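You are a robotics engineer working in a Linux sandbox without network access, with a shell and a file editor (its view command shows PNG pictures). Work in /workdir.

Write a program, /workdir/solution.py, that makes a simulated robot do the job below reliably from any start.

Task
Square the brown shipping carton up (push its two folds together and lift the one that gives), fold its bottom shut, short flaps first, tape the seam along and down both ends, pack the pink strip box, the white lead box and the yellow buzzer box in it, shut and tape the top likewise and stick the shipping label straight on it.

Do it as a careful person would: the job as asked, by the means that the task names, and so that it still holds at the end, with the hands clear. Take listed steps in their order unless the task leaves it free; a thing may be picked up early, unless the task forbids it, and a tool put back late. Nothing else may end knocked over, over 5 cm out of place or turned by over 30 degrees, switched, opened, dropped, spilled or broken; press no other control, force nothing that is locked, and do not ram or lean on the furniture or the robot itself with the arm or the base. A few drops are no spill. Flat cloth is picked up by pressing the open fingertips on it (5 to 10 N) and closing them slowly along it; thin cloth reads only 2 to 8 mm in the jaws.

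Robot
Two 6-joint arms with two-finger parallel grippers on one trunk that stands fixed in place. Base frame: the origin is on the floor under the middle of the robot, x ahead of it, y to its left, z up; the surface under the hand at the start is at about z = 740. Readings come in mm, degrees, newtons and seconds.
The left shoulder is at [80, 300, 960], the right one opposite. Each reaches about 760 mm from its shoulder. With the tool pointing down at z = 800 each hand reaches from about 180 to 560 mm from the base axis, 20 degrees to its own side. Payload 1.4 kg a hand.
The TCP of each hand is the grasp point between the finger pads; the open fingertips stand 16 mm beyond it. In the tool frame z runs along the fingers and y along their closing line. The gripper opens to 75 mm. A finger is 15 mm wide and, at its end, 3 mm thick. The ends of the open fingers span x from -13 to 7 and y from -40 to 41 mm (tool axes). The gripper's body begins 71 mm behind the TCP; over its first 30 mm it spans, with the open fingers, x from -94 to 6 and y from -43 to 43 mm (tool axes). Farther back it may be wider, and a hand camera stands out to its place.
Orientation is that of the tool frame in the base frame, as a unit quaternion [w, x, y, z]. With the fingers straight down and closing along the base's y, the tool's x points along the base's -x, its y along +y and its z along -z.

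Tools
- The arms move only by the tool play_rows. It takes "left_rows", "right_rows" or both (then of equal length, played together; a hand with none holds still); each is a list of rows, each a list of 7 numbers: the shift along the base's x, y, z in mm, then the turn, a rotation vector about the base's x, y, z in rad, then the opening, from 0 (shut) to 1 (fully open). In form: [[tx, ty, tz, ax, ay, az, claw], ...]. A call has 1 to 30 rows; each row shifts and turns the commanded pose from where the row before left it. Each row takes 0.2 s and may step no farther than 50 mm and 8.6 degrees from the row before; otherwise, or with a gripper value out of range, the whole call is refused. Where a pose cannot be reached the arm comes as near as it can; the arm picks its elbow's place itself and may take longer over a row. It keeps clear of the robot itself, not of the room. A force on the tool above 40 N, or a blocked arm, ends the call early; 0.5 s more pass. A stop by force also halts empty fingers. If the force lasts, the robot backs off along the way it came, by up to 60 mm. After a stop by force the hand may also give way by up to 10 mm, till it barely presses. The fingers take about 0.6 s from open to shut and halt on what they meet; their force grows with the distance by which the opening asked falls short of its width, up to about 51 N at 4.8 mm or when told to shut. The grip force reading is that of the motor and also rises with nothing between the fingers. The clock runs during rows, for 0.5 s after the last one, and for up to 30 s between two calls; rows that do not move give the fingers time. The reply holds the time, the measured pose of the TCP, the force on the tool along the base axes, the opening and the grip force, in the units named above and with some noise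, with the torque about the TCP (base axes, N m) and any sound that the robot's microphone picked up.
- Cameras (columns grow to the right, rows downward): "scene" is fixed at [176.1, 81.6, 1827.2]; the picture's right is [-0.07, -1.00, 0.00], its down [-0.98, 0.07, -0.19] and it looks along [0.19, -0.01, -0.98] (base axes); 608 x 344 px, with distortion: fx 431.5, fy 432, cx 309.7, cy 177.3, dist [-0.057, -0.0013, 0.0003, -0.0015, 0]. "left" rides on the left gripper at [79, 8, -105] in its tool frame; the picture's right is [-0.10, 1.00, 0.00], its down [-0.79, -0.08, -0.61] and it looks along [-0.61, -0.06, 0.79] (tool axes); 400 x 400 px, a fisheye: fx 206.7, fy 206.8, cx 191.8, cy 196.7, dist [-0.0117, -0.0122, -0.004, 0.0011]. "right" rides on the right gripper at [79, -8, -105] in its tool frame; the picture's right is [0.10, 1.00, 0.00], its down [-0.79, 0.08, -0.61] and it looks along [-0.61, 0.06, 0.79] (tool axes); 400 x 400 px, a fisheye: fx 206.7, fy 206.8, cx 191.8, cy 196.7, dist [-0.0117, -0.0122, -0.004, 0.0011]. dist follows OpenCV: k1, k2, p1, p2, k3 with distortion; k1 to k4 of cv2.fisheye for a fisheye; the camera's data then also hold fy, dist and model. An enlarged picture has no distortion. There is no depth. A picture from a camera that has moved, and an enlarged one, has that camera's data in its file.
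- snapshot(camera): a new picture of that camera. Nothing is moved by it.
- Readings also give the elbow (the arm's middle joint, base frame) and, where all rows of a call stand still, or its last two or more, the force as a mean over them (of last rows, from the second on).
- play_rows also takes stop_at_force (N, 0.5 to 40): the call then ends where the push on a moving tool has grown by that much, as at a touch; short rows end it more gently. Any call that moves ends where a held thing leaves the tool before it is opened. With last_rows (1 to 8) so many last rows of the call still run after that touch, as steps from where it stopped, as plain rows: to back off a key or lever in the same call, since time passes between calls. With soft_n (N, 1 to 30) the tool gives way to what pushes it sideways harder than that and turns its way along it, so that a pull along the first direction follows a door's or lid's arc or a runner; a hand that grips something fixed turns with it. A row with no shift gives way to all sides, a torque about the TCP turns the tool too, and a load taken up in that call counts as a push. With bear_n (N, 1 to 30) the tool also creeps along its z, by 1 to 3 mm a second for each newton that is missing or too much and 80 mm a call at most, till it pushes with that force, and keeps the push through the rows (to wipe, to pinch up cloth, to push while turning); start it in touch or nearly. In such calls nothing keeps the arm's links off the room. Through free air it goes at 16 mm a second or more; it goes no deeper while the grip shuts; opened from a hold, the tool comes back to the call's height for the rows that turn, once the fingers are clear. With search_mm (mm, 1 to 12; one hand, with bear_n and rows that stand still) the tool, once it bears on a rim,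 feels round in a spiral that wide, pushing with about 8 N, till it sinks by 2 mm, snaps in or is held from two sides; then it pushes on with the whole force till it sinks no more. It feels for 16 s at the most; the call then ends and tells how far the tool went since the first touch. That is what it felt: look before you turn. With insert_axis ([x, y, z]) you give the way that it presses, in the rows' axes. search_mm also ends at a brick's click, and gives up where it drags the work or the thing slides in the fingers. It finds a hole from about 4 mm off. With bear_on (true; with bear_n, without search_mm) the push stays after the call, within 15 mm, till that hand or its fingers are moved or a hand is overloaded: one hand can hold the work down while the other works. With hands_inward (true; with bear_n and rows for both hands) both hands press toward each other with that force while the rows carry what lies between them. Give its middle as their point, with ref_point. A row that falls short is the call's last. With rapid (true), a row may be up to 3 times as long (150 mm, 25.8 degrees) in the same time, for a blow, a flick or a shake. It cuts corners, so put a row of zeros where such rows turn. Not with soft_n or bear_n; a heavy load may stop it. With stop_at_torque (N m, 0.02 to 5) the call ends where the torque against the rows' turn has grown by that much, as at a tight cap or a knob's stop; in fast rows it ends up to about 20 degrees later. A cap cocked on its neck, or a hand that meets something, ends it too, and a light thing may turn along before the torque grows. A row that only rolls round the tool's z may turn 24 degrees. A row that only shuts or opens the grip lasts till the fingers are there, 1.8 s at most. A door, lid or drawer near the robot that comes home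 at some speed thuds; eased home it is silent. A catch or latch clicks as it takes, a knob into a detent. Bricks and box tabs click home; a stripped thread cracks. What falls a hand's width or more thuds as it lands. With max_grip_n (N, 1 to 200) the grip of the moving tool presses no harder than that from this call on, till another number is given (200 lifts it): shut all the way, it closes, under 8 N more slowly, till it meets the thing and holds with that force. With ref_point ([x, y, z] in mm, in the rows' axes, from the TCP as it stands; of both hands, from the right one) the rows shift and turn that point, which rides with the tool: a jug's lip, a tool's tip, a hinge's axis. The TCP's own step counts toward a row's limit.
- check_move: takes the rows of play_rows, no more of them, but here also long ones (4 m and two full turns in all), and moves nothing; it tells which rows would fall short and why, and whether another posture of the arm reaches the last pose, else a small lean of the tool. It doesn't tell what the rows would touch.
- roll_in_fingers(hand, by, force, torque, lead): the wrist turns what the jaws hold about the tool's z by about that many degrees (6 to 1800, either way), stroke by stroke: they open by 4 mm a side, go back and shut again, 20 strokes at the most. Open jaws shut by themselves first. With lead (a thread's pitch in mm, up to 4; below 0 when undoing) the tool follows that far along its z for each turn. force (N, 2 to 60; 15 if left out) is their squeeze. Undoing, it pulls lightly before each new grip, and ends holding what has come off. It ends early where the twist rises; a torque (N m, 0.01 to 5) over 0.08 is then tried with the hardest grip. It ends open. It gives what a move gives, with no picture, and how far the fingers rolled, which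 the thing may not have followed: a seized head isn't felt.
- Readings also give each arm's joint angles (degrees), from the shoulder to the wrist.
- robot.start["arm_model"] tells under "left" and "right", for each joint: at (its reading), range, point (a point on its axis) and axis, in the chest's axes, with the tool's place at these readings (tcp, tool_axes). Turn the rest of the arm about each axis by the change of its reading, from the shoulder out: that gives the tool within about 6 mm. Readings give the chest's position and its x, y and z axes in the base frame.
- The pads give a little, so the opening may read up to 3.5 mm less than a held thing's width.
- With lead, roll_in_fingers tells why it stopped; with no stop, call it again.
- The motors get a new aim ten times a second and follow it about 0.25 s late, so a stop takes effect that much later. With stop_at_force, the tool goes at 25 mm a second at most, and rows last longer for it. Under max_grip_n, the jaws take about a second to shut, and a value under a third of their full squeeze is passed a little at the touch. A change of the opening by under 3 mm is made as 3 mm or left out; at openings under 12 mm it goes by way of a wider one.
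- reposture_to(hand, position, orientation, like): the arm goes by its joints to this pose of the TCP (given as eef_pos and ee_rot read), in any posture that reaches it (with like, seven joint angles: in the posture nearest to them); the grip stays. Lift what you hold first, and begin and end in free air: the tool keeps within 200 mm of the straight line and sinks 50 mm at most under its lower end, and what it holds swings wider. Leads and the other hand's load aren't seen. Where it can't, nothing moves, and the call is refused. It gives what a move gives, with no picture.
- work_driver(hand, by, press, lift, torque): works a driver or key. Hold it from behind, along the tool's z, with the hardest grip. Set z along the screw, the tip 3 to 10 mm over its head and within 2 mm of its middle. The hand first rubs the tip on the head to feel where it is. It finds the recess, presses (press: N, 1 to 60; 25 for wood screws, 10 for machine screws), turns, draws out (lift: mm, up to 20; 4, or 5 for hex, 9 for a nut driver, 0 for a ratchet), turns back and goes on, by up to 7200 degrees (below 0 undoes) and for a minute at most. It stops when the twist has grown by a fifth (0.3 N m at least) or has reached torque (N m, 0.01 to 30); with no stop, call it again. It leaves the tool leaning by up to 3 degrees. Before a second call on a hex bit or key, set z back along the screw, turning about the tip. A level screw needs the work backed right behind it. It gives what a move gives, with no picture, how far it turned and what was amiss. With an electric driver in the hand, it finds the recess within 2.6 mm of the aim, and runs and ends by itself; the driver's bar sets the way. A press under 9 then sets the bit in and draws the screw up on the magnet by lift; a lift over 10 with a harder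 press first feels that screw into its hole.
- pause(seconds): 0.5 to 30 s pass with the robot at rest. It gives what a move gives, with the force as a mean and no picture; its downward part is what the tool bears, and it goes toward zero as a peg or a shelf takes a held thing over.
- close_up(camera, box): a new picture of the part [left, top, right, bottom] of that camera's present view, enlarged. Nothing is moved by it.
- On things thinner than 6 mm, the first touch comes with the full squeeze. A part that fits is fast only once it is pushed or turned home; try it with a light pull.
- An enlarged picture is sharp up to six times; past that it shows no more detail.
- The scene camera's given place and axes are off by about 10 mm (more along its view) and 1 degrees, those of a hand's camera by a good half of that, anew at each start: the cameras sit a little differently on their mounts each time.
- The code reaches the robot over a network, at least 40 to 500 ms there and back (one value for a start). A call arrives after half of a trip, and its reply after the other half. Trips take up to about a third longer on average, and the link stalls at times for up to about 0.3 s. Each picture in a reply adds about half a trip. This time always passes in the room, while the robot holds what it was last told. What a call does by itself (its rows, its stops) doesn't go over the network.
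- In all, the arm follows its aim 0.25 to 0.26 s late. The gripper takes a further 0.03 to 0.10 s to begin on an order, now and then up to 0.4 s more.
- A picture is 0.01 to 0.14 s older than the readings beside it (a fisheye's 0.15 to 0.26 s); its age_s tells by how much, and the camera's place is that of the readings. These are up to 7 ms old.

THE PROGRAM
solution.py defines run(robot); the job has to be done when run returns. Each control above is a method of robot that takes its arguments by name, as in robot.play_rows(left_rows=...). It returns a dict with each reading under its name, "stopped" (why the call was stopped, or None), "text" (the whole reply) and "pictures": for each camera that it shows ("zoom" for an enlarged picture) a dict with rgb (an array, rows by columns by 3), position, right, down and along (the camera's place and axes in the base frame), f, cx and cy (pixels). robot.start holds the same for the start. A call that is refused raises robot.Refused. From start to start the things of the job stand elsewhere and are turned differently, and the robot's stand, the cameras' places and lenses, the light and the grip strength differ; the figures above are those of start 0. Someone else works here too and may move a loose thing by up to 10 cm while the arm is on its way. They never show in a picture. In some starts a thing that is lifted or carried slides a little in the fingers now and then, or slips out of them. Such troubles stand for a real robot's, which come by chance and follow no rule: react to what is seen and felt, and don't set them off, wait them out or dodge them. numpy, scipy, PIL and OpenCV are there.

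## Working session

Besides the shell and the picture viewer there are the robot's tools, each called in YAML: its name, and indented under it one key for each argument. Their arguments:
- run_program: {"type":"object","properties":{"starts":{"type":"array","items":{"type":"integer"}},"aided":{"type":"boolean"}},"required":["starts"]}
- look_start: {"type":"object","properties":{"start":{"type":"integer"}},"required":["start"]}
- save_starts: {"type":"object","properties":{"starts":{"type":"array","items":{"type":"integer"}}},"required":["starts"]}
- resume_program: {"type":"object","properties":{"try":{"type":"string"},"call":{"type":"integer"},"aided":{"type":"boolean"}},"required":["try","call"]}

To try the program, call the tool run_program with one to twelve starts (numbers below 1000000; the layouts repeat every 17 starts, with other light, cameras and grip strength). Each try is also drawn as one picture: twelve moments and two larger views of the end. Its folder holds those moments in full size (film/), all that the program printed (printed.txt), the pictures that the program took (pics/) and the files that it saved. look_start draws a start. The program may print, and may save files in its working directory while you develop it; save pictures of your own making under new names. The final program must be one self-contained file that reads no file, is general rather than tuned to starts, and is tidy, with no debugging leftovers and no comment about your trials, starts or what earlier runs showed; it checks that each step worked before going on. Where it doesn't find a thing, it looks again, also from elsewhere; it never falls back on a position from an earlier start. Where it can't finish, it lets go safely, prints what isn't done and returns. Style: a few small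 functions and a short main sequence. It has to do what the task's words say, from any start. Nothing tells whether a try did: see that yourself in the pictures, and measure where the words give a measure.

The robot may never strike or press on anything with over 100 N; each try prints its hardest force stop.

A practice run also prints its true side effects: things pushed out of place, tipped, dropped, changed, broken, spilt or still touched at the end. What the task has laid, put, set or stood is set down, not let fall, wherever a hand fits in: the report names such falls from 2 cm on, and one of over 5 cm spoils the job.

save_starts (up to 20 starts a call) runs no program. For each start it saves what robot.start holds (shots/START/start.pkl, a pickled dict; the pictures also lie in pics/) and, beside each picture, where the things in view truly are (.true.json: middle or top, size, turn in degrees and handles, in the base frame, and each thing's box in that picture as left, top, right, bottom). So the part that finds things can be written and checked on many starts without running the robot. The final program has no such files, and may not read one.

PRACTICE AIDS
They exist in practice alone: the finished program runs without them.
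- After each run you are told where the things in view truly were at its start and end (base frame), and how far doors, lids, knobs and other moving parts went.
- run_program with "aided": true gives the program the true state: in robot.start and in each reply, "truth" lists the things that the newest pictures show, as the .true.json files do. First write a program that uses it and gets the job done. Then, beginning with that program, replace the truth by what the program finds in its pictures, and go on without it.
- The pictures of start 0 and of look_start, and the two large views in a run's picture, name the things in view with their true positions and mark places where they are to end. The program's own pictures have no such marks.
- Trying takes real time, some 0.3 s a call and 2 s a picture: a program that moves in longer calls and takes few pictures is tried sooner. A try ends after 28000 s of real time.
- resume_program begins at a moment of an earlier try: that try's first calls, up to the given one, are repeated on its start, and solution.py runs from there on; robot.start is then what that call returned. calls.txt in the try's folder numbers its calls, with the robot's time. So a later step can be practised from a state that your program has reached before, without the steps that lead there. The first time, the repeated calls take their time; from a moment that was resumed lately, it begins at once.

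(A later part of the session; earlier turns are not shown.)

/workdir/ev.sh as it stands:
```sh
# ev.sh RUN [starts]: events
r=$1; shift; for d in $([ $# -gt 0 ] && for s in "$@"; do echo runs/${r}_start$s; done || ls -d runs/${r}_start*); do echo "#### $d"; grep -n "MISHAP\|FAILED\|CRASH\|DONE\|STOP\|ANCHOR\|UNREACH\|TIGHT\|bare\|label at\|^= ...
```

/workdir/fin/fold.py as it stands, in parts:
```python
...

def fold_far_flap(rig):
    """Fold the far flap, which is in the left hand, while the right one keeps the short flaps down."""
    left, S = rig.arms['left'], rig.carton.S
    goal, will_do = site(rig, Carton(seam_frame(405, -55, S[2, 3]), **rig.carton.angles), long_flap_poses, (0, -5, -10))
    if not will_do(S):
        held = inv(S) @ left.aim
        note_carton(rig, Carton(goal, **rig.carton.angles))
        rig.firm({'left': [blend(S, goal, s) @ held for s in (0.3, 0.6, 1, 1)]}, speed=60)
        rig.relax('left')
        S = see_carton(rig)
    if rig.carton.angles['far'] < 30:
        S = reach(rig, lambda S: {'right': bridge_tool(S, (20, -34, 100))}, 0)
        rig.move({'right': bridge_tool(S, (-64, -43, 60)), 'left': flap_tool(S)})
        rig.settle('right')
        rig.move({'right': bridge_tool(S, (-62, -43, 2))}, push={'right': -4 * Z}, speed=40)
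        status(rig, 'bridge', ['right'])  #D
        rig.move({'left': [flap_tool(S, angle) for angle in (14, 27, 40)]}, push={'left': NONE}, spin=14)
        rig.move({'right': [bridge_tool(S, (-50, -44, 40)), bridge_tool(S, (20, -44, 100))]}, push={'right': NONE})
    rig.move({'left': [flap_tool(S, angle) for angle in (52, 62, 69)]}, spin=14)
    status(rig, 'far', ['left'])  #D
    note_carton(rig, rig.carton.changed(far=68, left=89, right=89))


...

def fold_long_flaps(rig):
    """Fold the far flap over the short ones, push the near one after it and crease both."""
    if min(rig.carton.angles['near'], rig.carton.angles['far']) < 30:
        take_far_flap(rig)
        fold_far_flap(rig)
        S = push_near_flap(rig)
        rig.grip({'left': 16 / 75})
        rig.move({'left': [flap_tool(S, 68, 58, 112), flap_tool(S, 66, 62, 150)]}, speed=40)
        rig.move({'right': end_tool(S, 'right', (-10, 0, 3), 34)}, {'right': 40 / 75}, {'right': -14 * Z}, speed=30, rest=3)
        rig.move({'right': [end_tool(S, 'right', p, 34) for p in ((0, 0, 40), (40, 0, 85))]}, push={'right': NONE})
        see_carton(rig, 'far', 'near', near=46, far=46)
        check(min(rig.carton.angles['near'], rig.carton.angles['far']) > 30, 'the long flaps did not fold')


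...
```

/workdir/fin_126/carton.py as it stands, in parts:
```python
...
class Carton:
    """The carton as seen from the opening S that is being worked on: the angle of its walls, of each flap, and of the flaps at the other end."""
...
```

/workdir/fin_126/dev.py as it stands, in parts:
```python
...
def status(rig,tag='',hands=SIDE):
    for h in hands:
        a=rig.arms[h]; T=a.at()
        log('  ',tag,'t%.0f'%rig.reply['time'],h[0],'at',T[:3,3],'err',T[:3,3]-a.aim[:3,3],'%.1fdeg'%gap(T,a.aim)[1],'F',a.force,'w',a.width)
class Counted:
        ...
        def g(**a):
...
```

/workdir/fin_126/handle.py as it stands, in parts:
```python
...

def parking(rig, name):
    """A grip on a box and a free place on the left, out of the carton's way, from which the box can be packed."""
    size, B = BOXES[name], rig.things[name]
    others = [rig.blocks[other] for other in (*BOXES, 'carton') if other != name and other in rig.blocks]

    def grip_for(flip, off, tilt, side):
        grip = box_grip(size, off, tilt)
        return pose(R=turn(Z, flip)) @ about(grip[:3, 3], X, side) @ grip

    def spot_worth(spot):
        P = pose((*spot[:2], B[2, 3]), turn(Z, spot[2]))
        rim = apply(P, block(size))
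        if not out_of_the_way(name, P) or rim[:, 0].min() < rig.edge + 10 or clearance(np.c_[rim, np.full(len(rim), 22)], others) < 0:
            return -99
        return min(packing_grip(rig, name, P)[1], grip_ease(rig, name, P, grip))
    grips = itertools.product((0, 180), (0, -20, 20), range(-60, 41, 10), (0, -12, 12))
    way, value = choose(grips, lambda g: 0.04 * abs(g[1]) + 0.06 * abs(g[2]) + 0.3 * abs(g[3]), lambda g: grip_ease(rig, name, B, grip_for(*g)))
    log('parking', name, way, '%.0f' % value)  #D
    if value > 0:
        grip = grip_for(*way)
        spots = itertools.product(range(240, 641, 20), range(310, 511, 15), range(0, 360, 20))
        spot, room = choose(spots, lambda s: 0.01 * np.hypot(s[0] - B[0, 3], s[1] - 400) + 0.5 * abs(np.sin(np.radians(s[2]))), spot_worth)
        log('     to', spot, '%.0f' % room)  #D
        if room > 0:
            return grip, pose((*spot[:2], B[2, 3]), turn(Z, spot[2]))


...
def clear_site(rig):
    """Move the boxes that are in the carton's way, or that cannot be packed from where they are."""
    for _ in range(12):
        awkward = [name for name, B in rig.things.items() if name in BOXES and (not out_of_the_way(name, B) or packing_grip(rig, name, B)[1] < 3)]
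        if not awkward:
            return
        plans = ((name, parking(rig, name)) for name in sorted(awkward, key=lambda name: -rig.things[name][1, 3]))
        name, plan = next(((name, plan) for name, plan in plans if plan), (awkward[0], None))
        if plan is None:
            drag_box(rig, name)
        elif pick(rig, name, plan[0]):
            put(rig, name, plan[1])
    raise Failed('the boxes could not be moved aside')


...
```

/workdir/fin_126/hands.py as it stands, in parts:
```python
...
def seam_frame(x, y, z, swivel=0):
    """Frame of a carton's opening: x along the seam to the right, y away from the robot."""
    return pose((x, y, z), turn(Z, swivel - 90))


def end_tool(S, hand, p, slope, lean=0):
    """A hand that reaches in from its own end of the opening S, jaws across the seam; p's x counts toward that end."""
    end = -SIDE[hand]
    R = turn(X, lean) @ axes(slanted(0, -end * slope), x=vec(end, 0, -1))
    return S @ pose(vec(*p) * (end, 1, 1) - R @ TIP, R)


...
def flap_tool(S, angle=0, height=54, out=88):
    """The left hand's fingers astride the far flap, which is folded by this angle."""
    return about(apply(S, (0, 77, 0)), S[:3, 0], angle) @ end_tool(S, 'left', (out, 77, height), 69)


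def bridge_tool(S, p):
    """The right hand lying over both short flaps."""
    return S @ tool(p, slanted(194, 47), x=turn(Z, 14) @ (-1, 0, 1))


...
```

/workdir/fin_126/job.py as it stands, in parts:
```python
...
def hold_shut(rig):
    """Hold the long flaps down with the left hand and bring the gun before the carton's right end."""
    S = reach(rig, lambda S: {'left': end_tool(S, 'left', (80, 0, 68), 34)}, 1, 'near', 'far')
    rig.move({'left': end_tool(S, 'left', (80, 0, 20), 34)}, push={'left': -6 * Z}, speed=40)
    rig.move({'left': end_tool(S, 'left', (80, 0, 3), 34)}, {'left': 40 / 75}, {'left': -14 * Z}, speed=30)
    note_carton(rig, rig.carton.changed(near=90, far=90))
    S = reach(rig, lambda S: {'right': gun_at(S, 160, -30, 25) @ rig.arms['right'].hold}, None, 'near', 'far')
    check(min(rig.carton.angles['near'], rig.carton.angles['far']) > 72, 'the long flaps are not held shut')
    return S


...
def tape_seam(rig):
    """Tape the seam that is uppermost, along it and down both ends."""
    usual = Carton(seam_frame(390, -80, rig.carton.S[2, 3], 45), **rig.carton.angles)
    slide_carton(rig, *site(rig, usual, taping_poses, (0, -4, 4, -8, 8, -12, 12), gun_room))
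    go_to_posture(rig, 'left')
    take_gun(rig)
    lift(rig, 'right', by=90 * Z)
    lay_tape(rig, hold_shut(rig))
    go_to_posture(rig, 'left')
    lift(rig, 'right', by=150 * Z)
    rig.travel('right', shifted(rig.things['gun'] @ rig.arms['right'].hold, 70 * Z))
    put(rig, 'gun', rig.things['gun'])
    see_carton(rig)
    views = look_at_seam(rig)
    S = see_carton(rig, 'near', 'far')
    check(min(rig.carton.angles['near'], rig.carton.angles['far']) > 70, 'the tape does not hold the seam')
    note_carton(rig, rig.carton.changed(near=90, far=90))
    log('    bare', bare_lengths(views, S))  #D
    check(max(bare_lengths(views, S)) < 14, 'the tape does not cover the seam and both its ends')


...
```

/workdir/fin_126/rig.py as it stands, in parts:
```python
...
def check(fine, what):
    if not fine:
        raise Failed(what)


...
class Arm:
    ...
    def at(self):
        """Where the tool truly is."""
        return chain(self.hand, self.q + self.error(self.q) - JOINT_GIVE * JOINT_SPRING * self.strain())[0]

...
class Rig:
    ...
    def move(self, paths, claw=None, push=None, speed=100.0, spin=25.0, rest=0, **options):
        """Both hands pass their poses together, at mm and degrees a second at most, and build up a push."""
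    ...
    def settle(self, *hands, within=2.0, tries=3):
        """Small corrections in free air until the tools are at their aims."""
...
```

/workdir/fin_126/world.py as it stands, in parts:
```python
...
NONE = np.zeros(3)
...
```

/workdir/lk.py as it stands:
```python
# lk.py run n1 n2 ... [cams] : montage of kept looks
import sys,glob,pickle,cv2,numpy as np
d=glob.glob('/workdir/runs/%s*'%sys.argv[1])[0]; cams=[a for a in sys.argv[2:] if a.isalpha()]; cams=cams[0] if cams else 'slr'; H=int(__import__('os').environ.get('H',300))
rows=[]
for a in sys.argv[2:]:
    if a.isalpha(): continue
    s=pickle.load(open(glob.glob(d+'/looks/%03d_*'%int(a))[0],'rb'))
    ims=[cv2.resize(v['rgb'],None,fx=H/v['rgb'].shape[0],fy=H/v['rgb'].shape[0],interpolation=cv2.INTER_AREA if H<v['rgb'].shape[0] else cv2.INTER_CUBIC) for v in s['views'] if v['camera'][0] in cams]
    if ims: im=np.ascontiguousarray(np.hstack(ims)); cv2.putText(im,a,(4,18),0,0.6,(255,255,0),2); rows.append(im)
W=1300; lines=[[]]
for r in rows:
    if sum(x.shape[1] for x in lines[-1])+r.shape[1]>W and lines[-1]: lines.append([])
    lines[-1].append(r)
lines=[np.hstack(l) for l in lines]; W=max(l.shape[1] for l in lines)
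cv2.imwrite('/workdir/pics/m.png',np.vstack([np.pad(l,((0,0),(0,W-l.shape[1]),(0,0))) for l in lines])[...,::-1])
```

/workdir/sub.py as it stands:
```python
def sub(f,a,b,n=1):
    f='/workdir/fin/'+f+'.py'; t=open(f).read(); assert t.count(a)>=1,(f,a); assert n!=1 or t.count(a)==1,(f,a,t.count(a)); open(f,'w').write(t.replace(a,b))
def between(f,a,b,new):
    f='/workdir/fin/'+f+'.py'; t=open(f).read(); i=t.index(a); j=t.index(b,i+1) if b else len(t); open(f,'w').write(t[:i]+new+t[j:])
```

View /workdir/pics/m.png

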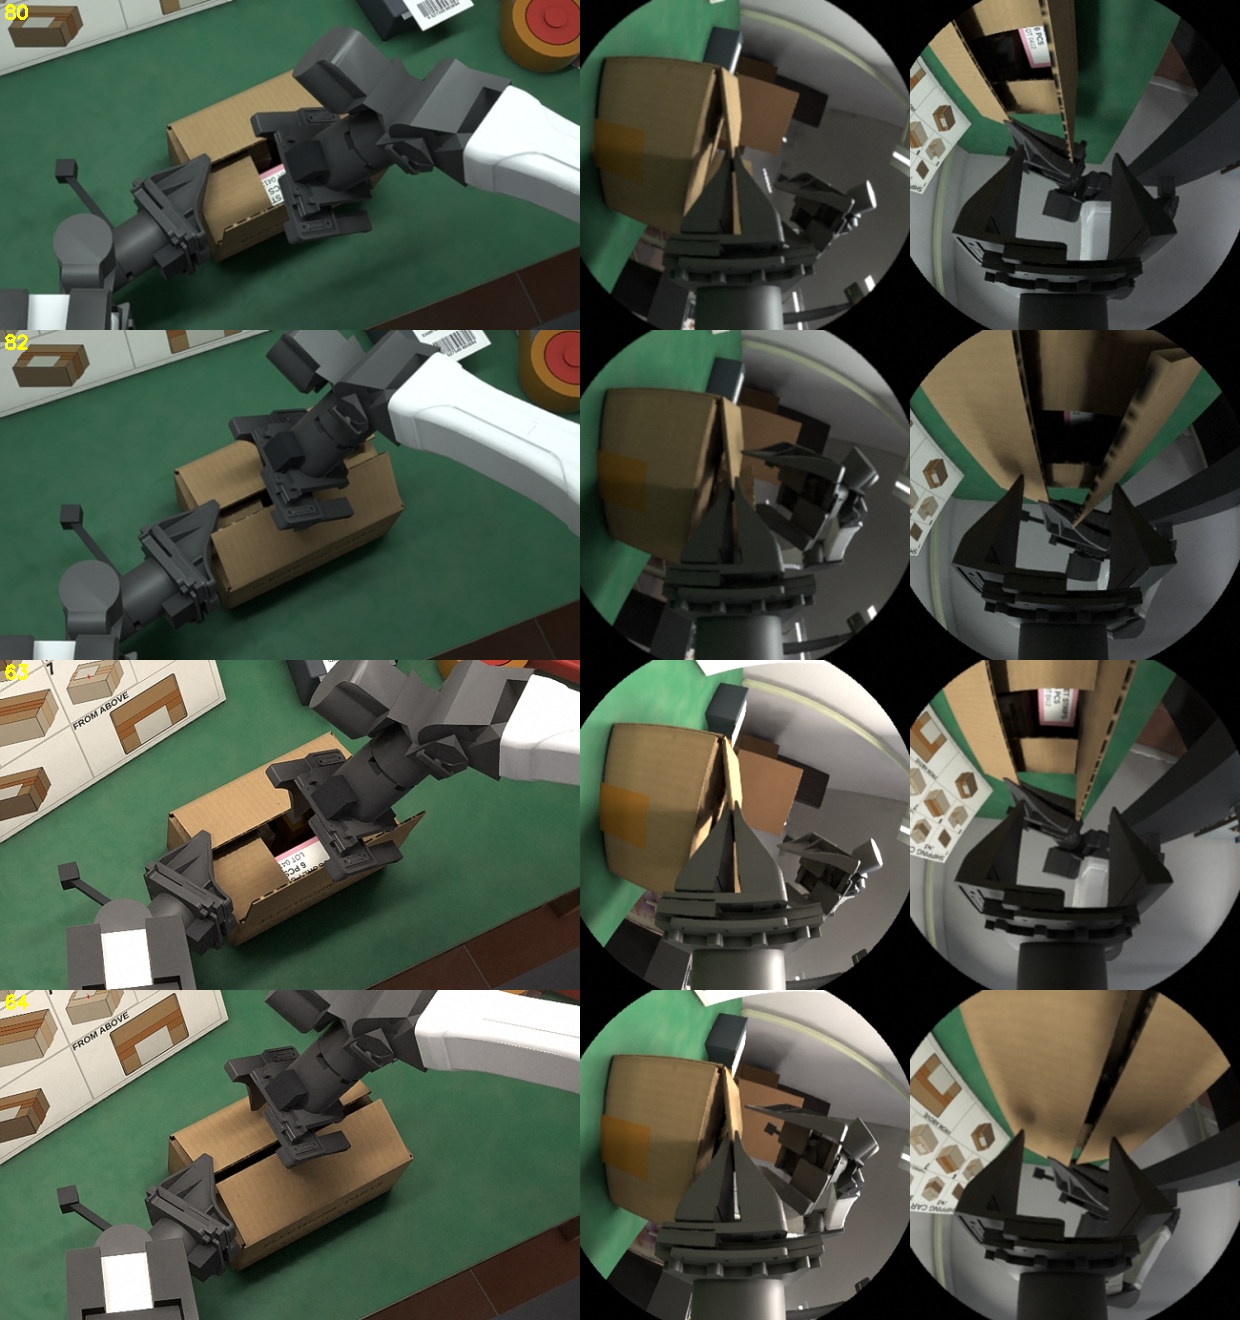

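```bash
cd /workdir && for f in runs/1{17,19,24,26}_*/log.txt; do awk -v f=$f '/^== /{s=$2} /^   bridge/{split($0,p,"[][]"); split(p[4],e," "); split(p[6],F," "); if (e[3]>4) print f,s,"bridge",e[3],F[3],prev} /#[0-9]+ t/{prev=$0} /^    near /{last=$2; n++} !/^    near /{if(n){ if (last<53||n>11) print f,s,"near",last,n; n=0}}' $f; done | cut -c1-220; for f in runs/12{4,6}_*/log.txt; do awk -v f=$f '/^== /{s=$2} /^   far /{split($0,p,"[][]"); split(p[4],e," "); if (e[3]>6) print f,s,$0}' $f; done
```

```text
runs/117_start5/log.txt 6 near 49 14
runs/117_start5/log.txt 11 near 51 8
runs/119_start17/log.txt 3 near 51 8
runs/119_start20/log.txt 8 near 52 8
runs/119_start21/log.txt 8 near 52 8
runs/119_start24/log.txt 3 near 46 9
runs/119_start25/log.txt 3 near 46 8
runs/119_start25/log.txt 8 near 50 8
runs/119_start26/log.txt 3 near 48 8
runs/119_start26/log.txt 8 near 46 7
runs/119_start30/log.txt 3 near 47 7
runs/119_start32/log.txt 3 near 49 8
runs/119_start33/log.txt 3 near 48 8
runs/124_start34/log.txt 3 near 51 9
runs/124_start34/log.txt 8 near 49 8
runs/124_start35/log.txt 3 near 49 8
runs/124_start35/log.txt 3 near 48 2
runs/124_start36/log.txt 3 near 50 8
runs/124_start37/log.txt 3 near 52 8
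runs/124_start37/log.txt 8 near 49 8
runs/124_start39/log.txt 3 near 51 8
runs/124_start44/log.txt 3 near 46 7
runs/124_start44/log.txt 8 near 47 7
runs/124_start45/log.txt 3 near 50 8
runs/124_start48/log.txt 3 near 48 8
runs/124_start48/log.txt 8 near 47 8
runs/124_start49/log.txt 3 near 47 8
runs/126_start53/log.txt 3 near 50 14
runs/126_start56/log.txt 3 near 48 14
runs/126_start56/log.txt 8 bridge 20.4 13.    #63 t918 slr [431.8 -72.3 843. ] yaw -1.1 tip 0 w=93 n=2 f=-3 l=64 r=64 fit 0.46 | off [ 1.2 -0.1] -1.2  tip 0
runs/126_start56/log.txt 8 near 43 14
runs/126_start60/log.txt 3 near 52 9
runs/126_start63/log.txt 8 bridge 25. 13.5    #79 t998 slr [425.6 -73.4 843. ] yaw -5.5 tip 0 w=92 n=2 f=-0 l=64 r=63 fit 0.36 | off [0.8 0.3] -0.5  tip 0
runs/126_start63/log.txt 8 near 48 14
runs/126_start64/log.txt 3 near 49 14
runs/126_start66/log.txt 3 near 47 14
runs/126_start67/log.txt 3 near 48 14
runs/124_start44/log.txt 3    far t342 l at [430.   39.2 983.4] err [-3.9 -9.3 45. ] 7.8deg F [-1.6  5.3 16.2] w 16.2
runs/126_start63/log.txt 8    far t1011 l at [470.3  24.1 911.6] err [10.9 -3.7 48.2] 6.6deg F [ 1.4  4.1 13.1] w 17.8
```

```bash
cd /workdir && N=40 bash ev.sh 126 58 | cut -c1-200; awk '/== 1 erect/,/== 2/' runs/126_start58/log.txt | grep -v -E "score|site" | cut -c1-150 | head -70
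```

```text
#### runs/126_start58
[1] 89:MISHAP the boxes could not be moved aside call 296
[4] 204:MISHAP the tape does not hold the seam call 689
[4] 229:STOP  [('right', '6', '4.0')] []
[4] 235:ANCHOR right False [-0.3  0.2 -0.2 -1.2  4.9  0.2] time: 890.4
[6] 277:MISHAP the carton is not as it should be call 913
[6] 319:STOP row 1 (left hand): the held thing left the tool [] ['left']
[6] 320:MISHAP something slipped out of the fingers call 1017
[6] 338:MISHAP the carton is not as it should be call 1056
[6] 341:FAILED the carton is not as it should be call 1074
== 1 erect call 88 t99
parking pink (0, 0, 0, 0) 10
     to (420, 400, 180) 10
   #2 t126 pink [422. 332.] 132 err [ 0.7 -0.4] 0.1 ['s', 'l']
    arrived [-0.3 -0.4 -1.4]
   grip t132 l at [420.6 334.7 774. ] err [ 0.9  0.2 -1. ] 0.4deg F [-1.9  0.3  1.6] w 51.0
   #3 t143 pink [417. 399.] -0 err [0.9 0. ] 0.5 ['s', 'l']
parking white (180, 0, 10, 0) 10
     to (260, 400, 0) 10
   #4 t148 white [255. 284.] 27 err [1.6 0.4] 0.2 ['s', 'l']
    arrived [ 0.5  0.3 -1.5]
   grip t155 l at [257.2 284.7 776.3] err [ 2.3  1.1 -0.9] 0.7deg F [ 0.4  0.2 -0.4] w 54.0
   #5 t165 white [255. 397.] 0 err [1.3 1.2] -0.3 ['s', 'l']
parking yellow (0, 0, 40, -12) 2
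     to (560, 400, 80) 10
   #6 t174 yellow [564. -59.] 29 err [-2.   1.6] -0.4 ['s', 'l']
    arrived [ 3.  -3.2 10.2]
   grip t181 l at [560.3 -65.7 781.4] err [ 3.  -3.2 10.2] 0.7deg F [-2.4  1.2  8.6] w 75.0
parking yellow (0, 0, 40, -12) 2
     to (560, 400, 80) 10
   #7 t188 yellow [565. -59.] 29 err [-1.6  1.6] -0.4 ['s', 'l']
    arrived [ 2.9 -4.   9.7]
   grip t193 l at [560.6 -66.6 780.9] err [ 2.9 -4.   9.7] 0.9deg F [-5.3  5.5  6.2] w 75.0
parking yellow (0, 0, 40, -12) 2
     to (560, 400, 80) 10
   #8 t199 yellow [564. -58.] 29 err [-1.9  1.8] -0.3 ['s', 'l']
    arrived [ 1.  -4.2 11.2]
   grip t204 l at [558.4 -66.5 782.4] err [ 1.  -4.2 11.2] 1.3deg F [-5.5  3.3  8.3] w 74.8
parking yellow (0, 0, 40, -12) 2
     to (560, 400, 80) 10
   #9 t211 yellow [565. -58.] 29 err [-1.2  1.8] -0.3 ['s', 'l']
    arrived [ 2.8 -3.6  9.8]
   grip t216 l at [561.  -65.9 781. ] err [ 2.8 -3.6  9.8] 0.9deg F [ 0.6 -3.7  9.3] w 75.0
parking yellow (0, 0, 40, -12) 2
     to (560, 400, 80) 10
   #10 t223 yellow [565. -59.] 29 err [-1.6  1. ] -0.5 ['s', 'l']
    arrived [ 2.6 -4.1 10.5]
   grip t230 l at [560.3 -67.2 781.7] err [ 2.6 -4.1 10.5] 1.4deg F [ 2.9 -6.2  8.2] w 74.8
parking yellow (0, 0, 40, -12) 2
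     to (560, 400, 80) 10
   #11 t237 yellow [565. -59.] 29 err [-1.8  1.4] -0.3 ['s', 'l']
    arrived [ 1.2 -4.4 11.6]
   grip t244 l at [558.7 -67.1 782.8] err [ 1.2 -4.4 11.6] 1.7deg F [ 1.7 -6.3 10.2] w 74.8
parking yellow (0, 0, 40, -12) 2
     to (560, 400, 80) 10
   #12 t251 yellow [565. -58.] 29 err [-1.6  1.9] -0.3 ['s', 'l']
    arrived [ 3.1 -3.6 11.4]
   grip t258 l at [560.8 -65.9 782.6] err [ 3.1 -3.6 11.4] 1.6deg F [-0.8  0.5  9.8] w 74.8
parking yellow (0, 0, 40, -12) 2
     to (560, 400, 80) 10
   #13 t265 yellow [565. -59.] 29 err [-1.2  1.2] -0.3 ['s', 'l']
    arrived [ 2.2 -4.1 10.6]
   grip t273 l at [560.3 -67.  781.8] err [ 2.2 -4.1 10.6] 1.5deg F [ 1.4 -5.4  8.9] w 74.8
parking yellow (0, 0, 40, -12) 1
     to (560, 400, 80) 10
   #14 t280 yellow [565. -59.] 29 err [-1.5  1.6] -0.4 ['s', 'l']
    arrived [ 2.  -4.2 10.5]
   grip t287 l at [559.8 -66.8 781.7] err [ 2.  -4.2 10.5] 1.5deg F [ 1.4 -6.3  8.9] w 74.8
parking yellow (0, 0, 40, -12) 2
     to (560, 400, 80) 10
   #15 t294 yellow [565. -60.] 29 err [-1.7  0.7] -0.3 ['s', 'l']
    arrived [ 2.4 -4.5  9.4]
   grip t301 l at [560.  -67.9 780.6] err [ 2.4 -4.5  9.4] 1.1deg F [ 3.5 -6.1  9.9] w 74.8
MISHAP the boxes could not be moved aside call 296
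   #16 t315 s [251.2   6.9 741.3] yaw 25.5 tip 0 w=-2 n=0 f=0 l=0 r=0 fit 0.28 | off [ 0.2 -0.3] -0.2 w-4 tip 0
   #17 t316 gun [ 382. -491.] 4 err [ 1.5 -0.6] 0.6 ['s', 'r']
   #18 t316 label [ 520. -332.] 5 err [-2.6  0.4] -0.1 ['s', 'r']
   #19 t316 yellow [564. -61.] 29 err [-2.2 -1.1] -0.3 ['s']
   #20 t316 pink [416. 397.] 0 err [-0.8 -1.8] 0.7 ['s', 'l']
   #21 t316 white [253. 396.] 1 err [-0.2 -0. ] 0.5 ['s', 'l']
```

```bash
cd /workdir && H=330 python3 lk.py 126_start58 6 7; awk '/== 1 erect/,/== 2/' runs/126_start58/log.txt | grep -v -E "score|site" | cut -c1-150 | sed -n 71,90p; awk '$1>=133 && $1<=141' runs/126_start58/trace.txt | cut -c1-220; for s in 53 56 64 66 67; do echo $s; grep -A2 -E "^    near " runs/126_start$s/log.txt | awk '/^    near /{l=l" "$2; t=$0} /#/{print l; l=""; print}' | cut -c1-150 | grep -v '^$'; done
```

```text
parking yellow (180, -20, -50, 12) 4
     to (560, 400, 340) 10
   #22 t326 yellow [566. -62.] 27 err [ 0.  -1.5] -2.2 ['s', 'l']
    arrived [-1.  -0.8  0.8]
   grip t333 l at [535.3 -79.  765.4] err [-0.6 -1.6  0.4] 0.3deg F [-5.8  6.3  2.2] w 57.5
   #23 t348 yellow [563. 399.] 161 err [ 0.2 -0.3] -2.6 ['s', 'l']
   #24 t359 slr [250.3   6.9 746.3] yaw 25.4 tip 0 w=2 n=0 f=0 l=0 r=0 fit 0.25 | off [-0.8 -0.2] -0.4  tip 0
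   drawn t370 l at [366.7  16.5 767.8] err [-0.4  0.1  1. ] 0.7deg F [0.3 1.3 5. ] w 0.0
   drawn t370 r at [ 330.  -174.2  767.9] err [-2.5  1.1  1.1] 0.7deg F [1.4 1.1 7.7] w 0.0
   #25 t374 slr [289.6 -73.7 746.6] yaw 3.2 tip 0 w=2 n=0 f=0 l=0 r=0 fit 0.33 | off [-0.9 -1.2] -0.1  tip 0
   #26 t381 slr [290.1 -73.1 746.7] yaw 3.1 tip 0 w=2 n=0 f=0 l=0 r=0 fit 0.37 | off [-0.3 -0.5] -0.2  tip 0
   touch t389 l at [301.1 137.7 754.9] err [-0.2 -0.2 -0.2] 0.7deg F [1.4 2.1 8.4] w 0.0
   touch t389 r at [ 315.  -258.7  759.3] err [-4.9 -0.4  3.6] 0.3deg F [ 0.3 -5.5  3.1] w 11.8
    span 1 -3
    span 7 -2
    span 12 0
    span 18 5
    span 25 10
    span 45 32
    span 70 71
134 t165.2 0 glance<searches<locate 
136 t170.9 23 move<travel<reach_thing | l q [-48.7  73.2  37.6  45.   34.3 106.5] trail [ 0.2  1.4 -0.7 -0.6  1.4  1.3] F [-6.2  7.6  1.7 -3.   4.   2. ] w 75.0 g 0 
137 t171.7 1 settle<reach_thing<pick | l q [-48.5  73.5  38.5  44.6  34.9 107.9] trail [ 0.5  1.4 -0.  -0.2  1.2  0.5] F [-1.1  0.8  0.7 -7.   2.   1. ] w 75.0 g 0 
138 t172.5 1 settle<reach_thing<pick | l q [-48.2  73.6  38.1  44.8  35.1 107.7] trail [ 0.5  1.3 -0.9  0.8  1.  -1. ] F [ 1.8 -1.6  1.1  4.   8.  -5. ] w 75.0 g 0 
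140 t173.7 0 glance<searches<locate 
53
 12 13 14 15 17 26 36 48 50 49 49 50 50 50
   #27 t510 slr [414.9 -57.5 918. ] yaw 2.1 tip 0 w=88 n=65 f=72 l=89 r=89 fit 0.25 | off [ 1.5 -3.4] 0.3 n+9 tip 0
   #28 t520 slr [420.7 -70.1 918. ] yaw 2.1 tip 0 w=88 n=45 f=43 l=89 r=89 fit 0.35 | off [ 2.2 -0.9] 0.2  tip 0
 13 17 19 21 25 33 41 51 62
   #67 t1074 slr [434.9 -89.3 843. ] yaw -5.9 tip 0 w=92 n=65 f=92 l=89 r=89 fit 0.31 | off [ 0.8 -0.5] -0.6 f+23 tip 0
   #68 t1085 slr [435.  -89.9 843. ] yaw -5.6 tip 0 w=92 n=46 f=43 l=89 r=89 fit 0.36 | off [1.1 0.9] -0.4  tip 0
56
 13 16 16 16 22 30 42 47 47 47 47 47 48 48
   #25 t442 slr [411.5 -53.3 918. ] yaw 1.8 tip 0 w=88 n=65 f=72 l=89 r=89 fit 0.29 | off [ 2.4 -2.7] 0.0 n+15 tip 0
   #26 t452 slr [417.4 -71.1 918. ] yaw 2.0 tip 0 w=88 n=45 f=44 l=89 r=89 fit 0.35 | off [ 3.2 -1. ] 0.1  tip 0
 14 17 18 19 21 30 41 43 43 42 43 43 43 43
   #65 t964 slr [425.1 -66.3 843. ] yaw -1.4 tip 0 w=93 n=65 f=69 l=89 r=89 fit 0.37 | off [ 1.5 -0.1] -0.3 w+5 n+23 tip 0
   #66 t974 slr [429.1 -70.  843. ] yaw -0.7 tip 0 w=93 n=46 f=46 l=89 r=89 fit 0.39 | off [ 2.  -0.8] 0.1 w+5 tip 0
64
 13 15 16 16 19 26 38 49 50 49 49 49 49 49
   #25 t434 slr [412.6 -55.  918. ] yaw 2.8 tip 0 w=86 n=65 f=67 l=89 r=89 fit 0.34 | off [-1.2 -1.6] 0.4 n+13 tip 0
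   #26 t444 slr [420.5 -73.  918. ] yaw 2.5 tip 0 w=86 n=46 f=45 l=89 r=89 fit 0.41 | off [-0.5 -0.9] 0.1  tip 0
66
 9 12 13 15 18 28 39 47 48 47 47 48 47 47
   #27 t589 slr [411.6 -57.4 918. ] yaw 2.5 tip 0 w=88 n=65 f=67 l=89 r=89 fit 0.30 | off [-0.3  0.6] 0.5 n+11 tip 0
   #28 t602 slr [417.2 -72.7 918. ] yaw 2.4 tip 0 w=88 n=46 f=45 l=89 r=89 fit 0.39 | off [-0.2  0.9] 0.0  tip 0
 13 16 18 17 22 31 43 54
   #73 t1539 slr [415.5 -90.7 843. ] yaw -5.5 tip 0 w=93 n=65 f=67 l=89 r=89 fit 0.34 | off [-0.4  1.2] -0.3  tip 0
   #74 t1552 slr [409.1 -99.4 843. ] yaw -5.4 tip 0 w=93 n=47 f=43 l=89 r=89 fit 0.42 | off [-0.9  1.9] -0.3  tip 0
67
 12 14 15 16 20 31 43 48 47 47 47 48 48 48
   #29 t496 slr [412.9 -55.7 918. ] yaw 2.4 tip 0 w=86 n=65 f=73 l=89 r=89 fit 0.39 | off [0.2 0. ] 0.6 n+13 tip 0
   #30 t506 slr [420.  -71.5 918. ] yaw 2.7 tip 0 w=86 n=46 f=46 l=89 r=89 fit 0.44 | off [0.7 0.3] 0.3  tip 0
 13 16 17 18 23 34 46 57
   #70 t1164 slr [437. -70. 843.] yaw -4.3 tip 0 w=93 n=65 f=76 l=89 r=89 fit 0.36 | off [-0.5  1.6] 0.2 f+6 tip 0
   #71 t1174 slr [433.5 -76.7 843. ] yaw -4.1 tip 0 w=93 n=47 f=44 l=89 r=89 fit 0.45 | off [-0.3  0.7] 0.2  tip 0
```

View /workdir/pics/m.png

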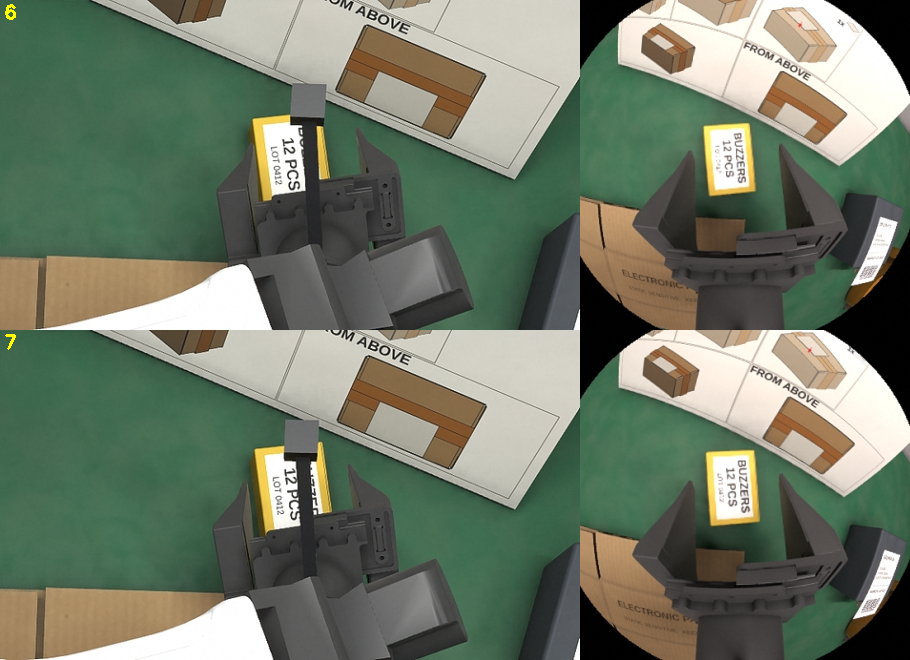

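```bash
cd /workdir && python3 - <<'E'
from sub import *
sub('handle','def parking(rig, name):\n    """A grip on a box and a free place on the left, out of the carton\'s way, from which the box can be packed."""','def parking(rig, name, tried):\n    """A grip on a box, not yet tried, and a free place on the left, out of the carton\'s way, from which the box can be packed."""')
sub('handle','''    grips = itertools.product((0, 180), (0, -20, 20), range(-60, 41, 10), (0, -12, 12))
''','''    grips = [g for g in itertools.product((0, 180), (0, -20, 20), range(-60, 41, 10), (0, -12, 12)) if g[2] + abs(g[3]) < 45 and (name, g[0], g[2]) not in tried]
''')
sub('handle','''        if room > 0:
            return grip,''','''        if room > 0:
            tried.add((name, way[0], way[2]))
            return grip,''')
sub('handle','''    for _ in range(12):
        awkward''','''    tried = set()
    for _ in range(12):
        awkward''')
sub('handle','parking(rig, name)) for','parking(rig, name, tried)) for')
sub('fold','''        rig.move({'right': bridge_tool(S, (-64, -43, 60)), 'left': flap_tool(S)})
        rig.settle('right')
        rig.move({'right': bridge_tool(S, (-62, -43, 2))}, push={'right': -4 * Z}, speed=40)
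        status(rig, 'bridge', ['right'])  #D
''','''        check(any(press_short_flaps(rig, S, *way) for way in ((-4, 4), (-11, 7), (-16, 10))), 'the short flaps do not go down')
''')
sub('fold','''def fold_far_flap(rig):''','''def press_short_flaps(rig, S, lean, force):
    """Press both short flaps level, while the far flap leans out so that it does not pinch them; tells whether they went down."""
    rig.move({'right': bridge_tool(S, (-64, -43, 60)), 'left': flap_tool(S, lean)}, push={'right': NONE})
    rig.settle('right')
    rig.move({'right': bridge_tool(S, (-62, -43, 2))}, push={'right': -force * Z}, speed=40)
    status(rig, 'bridge', ['right'])  #D
    return rig.arms['right'].at()[2, 3] < rig.arms['right'].aim[2, 3] + 11


def fold_far_flap(rig):''')
sub('fold',"check(min(rig.carton.angles['near'], rig.carton.angles['far']) > 30, 'the long flaps did not fold')","check(all(30 < rig.carton.angles[flap] < 70 for flap in ('near', 'far')), 'the long flaps did not fold')")
sub('job','''    rig.move({'left': end_tool(S, 'left', (80, 0, 20), 34)}, push''','''    check(long_flaps_beyond(rig, 30), 'a long flap stands up')
    rig.move({'left': end_tool(S, 'left', (80, 0, 20), 34)}, push''')
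sub('job',"check(min(rig.carton.angles['near'], rig.carton.angles['far']) > 72,","check(long_flaps_beyond(rig, 72),")
sub('job',"check(min(rig.carton.angles['near'], rig.carton.angles['far']) > 70,","check(long_flaps_beyond(rig, 70),")
sub('job','''    usual = Carton(seam_frame(390, -80,''','''    fold_long_flaps(rig)
    usual = Carton(seam_frame(390, -80,''')
sub('fold',"    if min(rig.carton.angles['near'], rig.carton.angles['far']) < 30:\n","    if not long_flaps_beyond(rig, 30):\n")
sub('fold','def fold_long_flaps(rig):','''def long_flaps_beyond(rig, angle):
    return min(rig.carton.angles['near'], rig.carton.angles['far']) > angle


def fold_long_flaps(rig):''')
E
grep -h -B1 -A0 "ready roller" runs/12[46]_*/log.txt >/dev/null; for f in runs/12[46]_*/log.txt; do grep -B2 "ready roller" $f | grep -E "#[0-9]+ t" | sed 's/.*w=\([0-9]*\) n=\([-0-9]*\) f=\([-0-9]*\).*/\2,\3/' | awk -F, '$1<70||$2<70{printf "%s ",$0}'; done; echo; sed -n 176,204p runs/126_start58/log.txt | cut -c1-170
```

```text
48,45 48,44 47,43 47,44 48,45 47,44 47,42 49,45 47,42 48,44 46,45 48,45 48,44 54,51 47,45 47,43 45,44 47,42 45,44 47,42 45,42 46,41 45,44 45,44 46,47 49,44 48,43 46,42 53,50 45,44 46,43 48,46 47,42 45,44 28,38 25,50 24,50 24,50 46,43 44,44 47,42 47,44 45,43 
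    gun score 1.71
   #45 t618 gun [ 382. -491.] 4 err [ 0.8 -0.2] 0.7 ['s', 'r']
    arrived [ 0.1 -0.6 -0.4]
   grip t624 r at [ 325.8 -513.7  762.6] err [ 0.9 -1.6 -0.4] 0.4deg F [-3.1  1.5  2.2] w 21.8
    gun score 1.83
   #46 t636 gun [ 383. -491.] 24 err [ 1.1 -1.3] -0.6 ['s', 'r']
    gun score 1.48
   #47 t644 gun [ 384. -493.] 24 err [ 2.3 -3.1] -0.6 ['s', 'r']
    arrived [ 0.6 -0.3 -0. ]
   grip t652 r at [ 353.4 -526.   764.6] err [ 0.8 -0.5  0.6] 0.1deg F [ 0.3 -0.7 -0.8] w 21.8
   #48 t661 sl [389.9 -79.1 918. ] yaw 44.0 tip 0 w=88 n=46 f=42 l=89 r=89 fit 0.39 | off [-1.2  0.1] 0.0  tip 0
   #49 t671 s [391.9 -78.1 918. ] yaw 44.9 tip 0 w=88 n=76 f=94 l=89 r=89 fit 0.43 | off [-1.6 -1.2] 0.8 n-14 tip 0
     ready roller [159.9  -5.2 -30.7] F [-6.6 -2.8 -5.5] w 21.8 grip off [-2.1 -2.8 -5.3]
     up roller [125.9  -0.2 -21.2] F [ 4.6 -0.2 -7.9] w 21.8 
     over roller [93.5 -1.2 18.8] F [ 5.4  2.2 -2.6] w 21.8 
     first half roller [ 9.  -0.2 13.7] F [4.3 1.9 2.5] w 21.8 grip off [-0.7 -0.3 -4.7]
     second half roller [-88.4  -1.1  13.4] F [ 2.1 -2.2 -0.2] w 21.8 
     edge roller [-98.9  -3.9  13.6] F [ 3.  -2.   1.5] w 21.8 
     round roller [-133.    -0.8  -20.6] F [-1.  -0.3 -1. ] w 21.8 
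     down roller [-126.2    1.1  -52.2] F [-6.   0.3 -1.2] w 21.8 grip off [-3.5 -0.8 -5.3]
     cut roller [-132.1    8.4  -47.1] F [-5.2  2.5 -2.3] w 21.8 
     away roller [-157.5    1.5  -72. ] F [ 3.  -2.5 -4.3] w 21.8 
    gun score 1.45
   #53 t753 gun [ 398. -500.] 25 err [ 2.1 -3.1] -0.1 ['s', 'r']
   #54 t753 s [396.8 -83.2 918. ] yaw 44.8 tip 0 w=88 n=76 f=94 l=89 r=89 fit 0.32 | off [-1.3 -0.9] 0.5 n+24 f+41 tip 0
camera left (-40, 62, 0, 230) 10 1.00
camera right (80, 50, -40, 230) 10 0.71
   #56 t766 slr [396.1 -82.7 918. ] yaw 43.7 tip 0 w=88 n=53 f=53 l=89 r=89 fit 0.40 | off [-1.9 -0.4] -0.6  tip 0
MISHAP the tape does not hold the seam call 689
```

```bash
cd /workdir && H=260 python3 lk.py 126_start58 50 51 52 55; sed -n 205,250p runs/126_start58/log.txt | grep -v score | cut -c1-170; grep -h "ready roller" runs/126_*/log.txt | sed 's/.*grip off//' | tr '\n' ' '; grep -c "heard: snap" runs/126_*/log.txt
```

```text
   #57 t781 sr [396.3 -82.7 918. ] yaw 44.7 tip 0 w=87 n=52 f=54 l=88 r=88 fit 0.49 | off [-1.7 -0.5] 0.5  tip 0
   #58 t781 gun [ 397. -499.] 25 err [ 1.5 -2.4] -0.1 ['s', 'r']
   #59 t781 label [ 520. -332.] 5 err [-2.5  0.2] 0.0 ['s', 'r']
   #60 t781 yellow [562. 398.] 163 err [-0.8 -1.9] -0.9 ['s', 'l']
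   #61 t781 pink [416. 397.] -1 err [-0.7 -1.7] -0.2 ['s', 'l']
   #62 t781 white [254. 396.] 1 err [0.  0.2] 0.3 ['s', 'l']
site (0, 0, 0) worth 10
   #63 t791 gun [ 398. -500.] 25 err [ 2.3 -3.3] -0.2 ['s', 'r']
    arrived [-0.3  1.7  0. ]
   grip t797 r at [ 367.2 -533.   763.6] err [-0.2  0.2 -0.4] 0.3deg F [-2.5  2.9  0.8] w 22.0
   #64 t806 sl [397.5 -82.2 918. ] yaw 44.0 tip 0 w=87 n=53 f=50 l=88 r=88 fit 0.36 | off [-0.5  0.1] -0.3  tip 0
   #65 t818 s [398.8 -83.3 918. ] yaw 44.8 tip 0 w=87 n=76 f=95 l=88 r=88 fit 0.45 | off [-1.5 -1.2] 0.9 n-14 f+5 tip 0
     ready roller [156.6  -1.4 -31.3] F [ 4.6  1.5 -2.9] w 21.8 grip off [-2.5 -0.5  2.6]
     up roller [125.9   1.1 -19.7] F [ 5.3 -1.2 -8. ] w 21.8 
     over roller [94.3 -1.3 15.1] F [ 5.9  2.5 -1.9] w 21.8 
     first half roller [ 8.1  1.4 13.9] F [3.3 1.1 3.8] w 21.8 grip off [-0.6 -1.   1.4]
     second half roller [-85.6  -0.8  13.4] F [ 1.8 -2.   1.1] w 21.8 
     edge roller [-95.8  -2.7  13.5] F [ 2.7 -3.2  0.8] w 21.8 
STOP  [('right', '6', '4.0')] []
     round roller [-132.3   -0.6  -20.5] F [-0.5  0.1 -0.5] w 21.8 
     down roller [-126.     1.1  -56.1] F [-6.  -0.9 -0.9] w 21.8 grip off [-3.6 -0.3  0.3]
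     HEARD heard: snap
     cut roller [-131.6    6.4  -48.9] F [-5.1  2.1 -2.4] w 21.8 
     away roller [-157.9   -2.1  -73.2] F [ 1.9 -2.9 -4.2] w 21.8 
ANCHOR right False [-0.3  0.2 -0.2 -1.2  4.9  0.2] time: 890.4
left_eef_pos: [308.8, 353.1, 1051.7]
left_ee_rot: [0.248, -0.089, 0.965, 0.02]
left_wrist_force: [0.7, -0.4, 2.1]
left_torque: [-0.01, -0.05, -0.01]
left_grip_width: 74.5
left_grasp_force:
   #69 t899 gun [ 399. -498.] 26 err [ 2.4 -2.7] -0.4 ['s', 'r']
   #70 t899 s [399.  -89.3 918. ] yaw 47.1 tip 0 w=87 n=76 f=95 l=88 r=88 fit 0.35 | off [-1.4 -0.2] 0.3 n-14 f+5 tip 0
camera left (-40, 62, 0, 230) 10 1.00
camera right (80, 35, -40, 230) 10 0.69
   #72 t913 slr [398.7 -89.8 918. ] yaw 46.5 tip 0 w=87 n=88 f=91 l=88 r=88 fit 0.40 | off [-1.7 -0.7] -0.3  tip 0
    bare [np.int64(0), np.int64(0), np.int64(0)]
== 5 turn_over call 805 t913
site (0, 0, 0) worth 8
 [-3.2 -1.9 -2.3]  [-0.2  0.6  3.9]  [-1.5 -3.9 -1. ]  [-2.8 -4.2 -0.2]  [-2.2 -3.  -0.7]  [-1.9 -5.7  3.5]  [-4.2 -4.2 -4.6]  [-4.5 -5.1 -1.6]  [-4.7 -4.1 -2.3]  [-2.1 -2.8 -5.3]  [-2.5 -0.5  2.6]  [-0.8  2.3  2. ]  [-0.1  2.   4.3]  [-5.  -3.2 -1.6]  [-6.  -2.  -4.5]  [-2.7 -8.9 -0.9]  [-2.  -6.5 -0.8]  [-3.6 -8.3 -0.4]  [-5.7 -6.5 -6.1]  [-5.6 -6.4 -6.6]  [-0.9  0.5  2.3]  [-3.8  0.8  2. ]  [ 3.7 -0.2 -1.3]  [-2.8  0.5  1.4]  [-0.6 -0.8  2.1] runs/126_start51/log.txt:2
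runs/126_start53/log.txt:1
runs/126_start55/log.txt:1
runs/126_start56/log.txt:2
runs/126_start57/log.txt:2
runs/126_start58/log.txt:1
runs/126_start59/log.txt:2
runs/126_start60/log.txt:1
runs/126_start63/log.txt:5
runs/126_start64/log.txt:1
runs/126_start66/log.txt:2
runs/126_start67/log.txt:1
```

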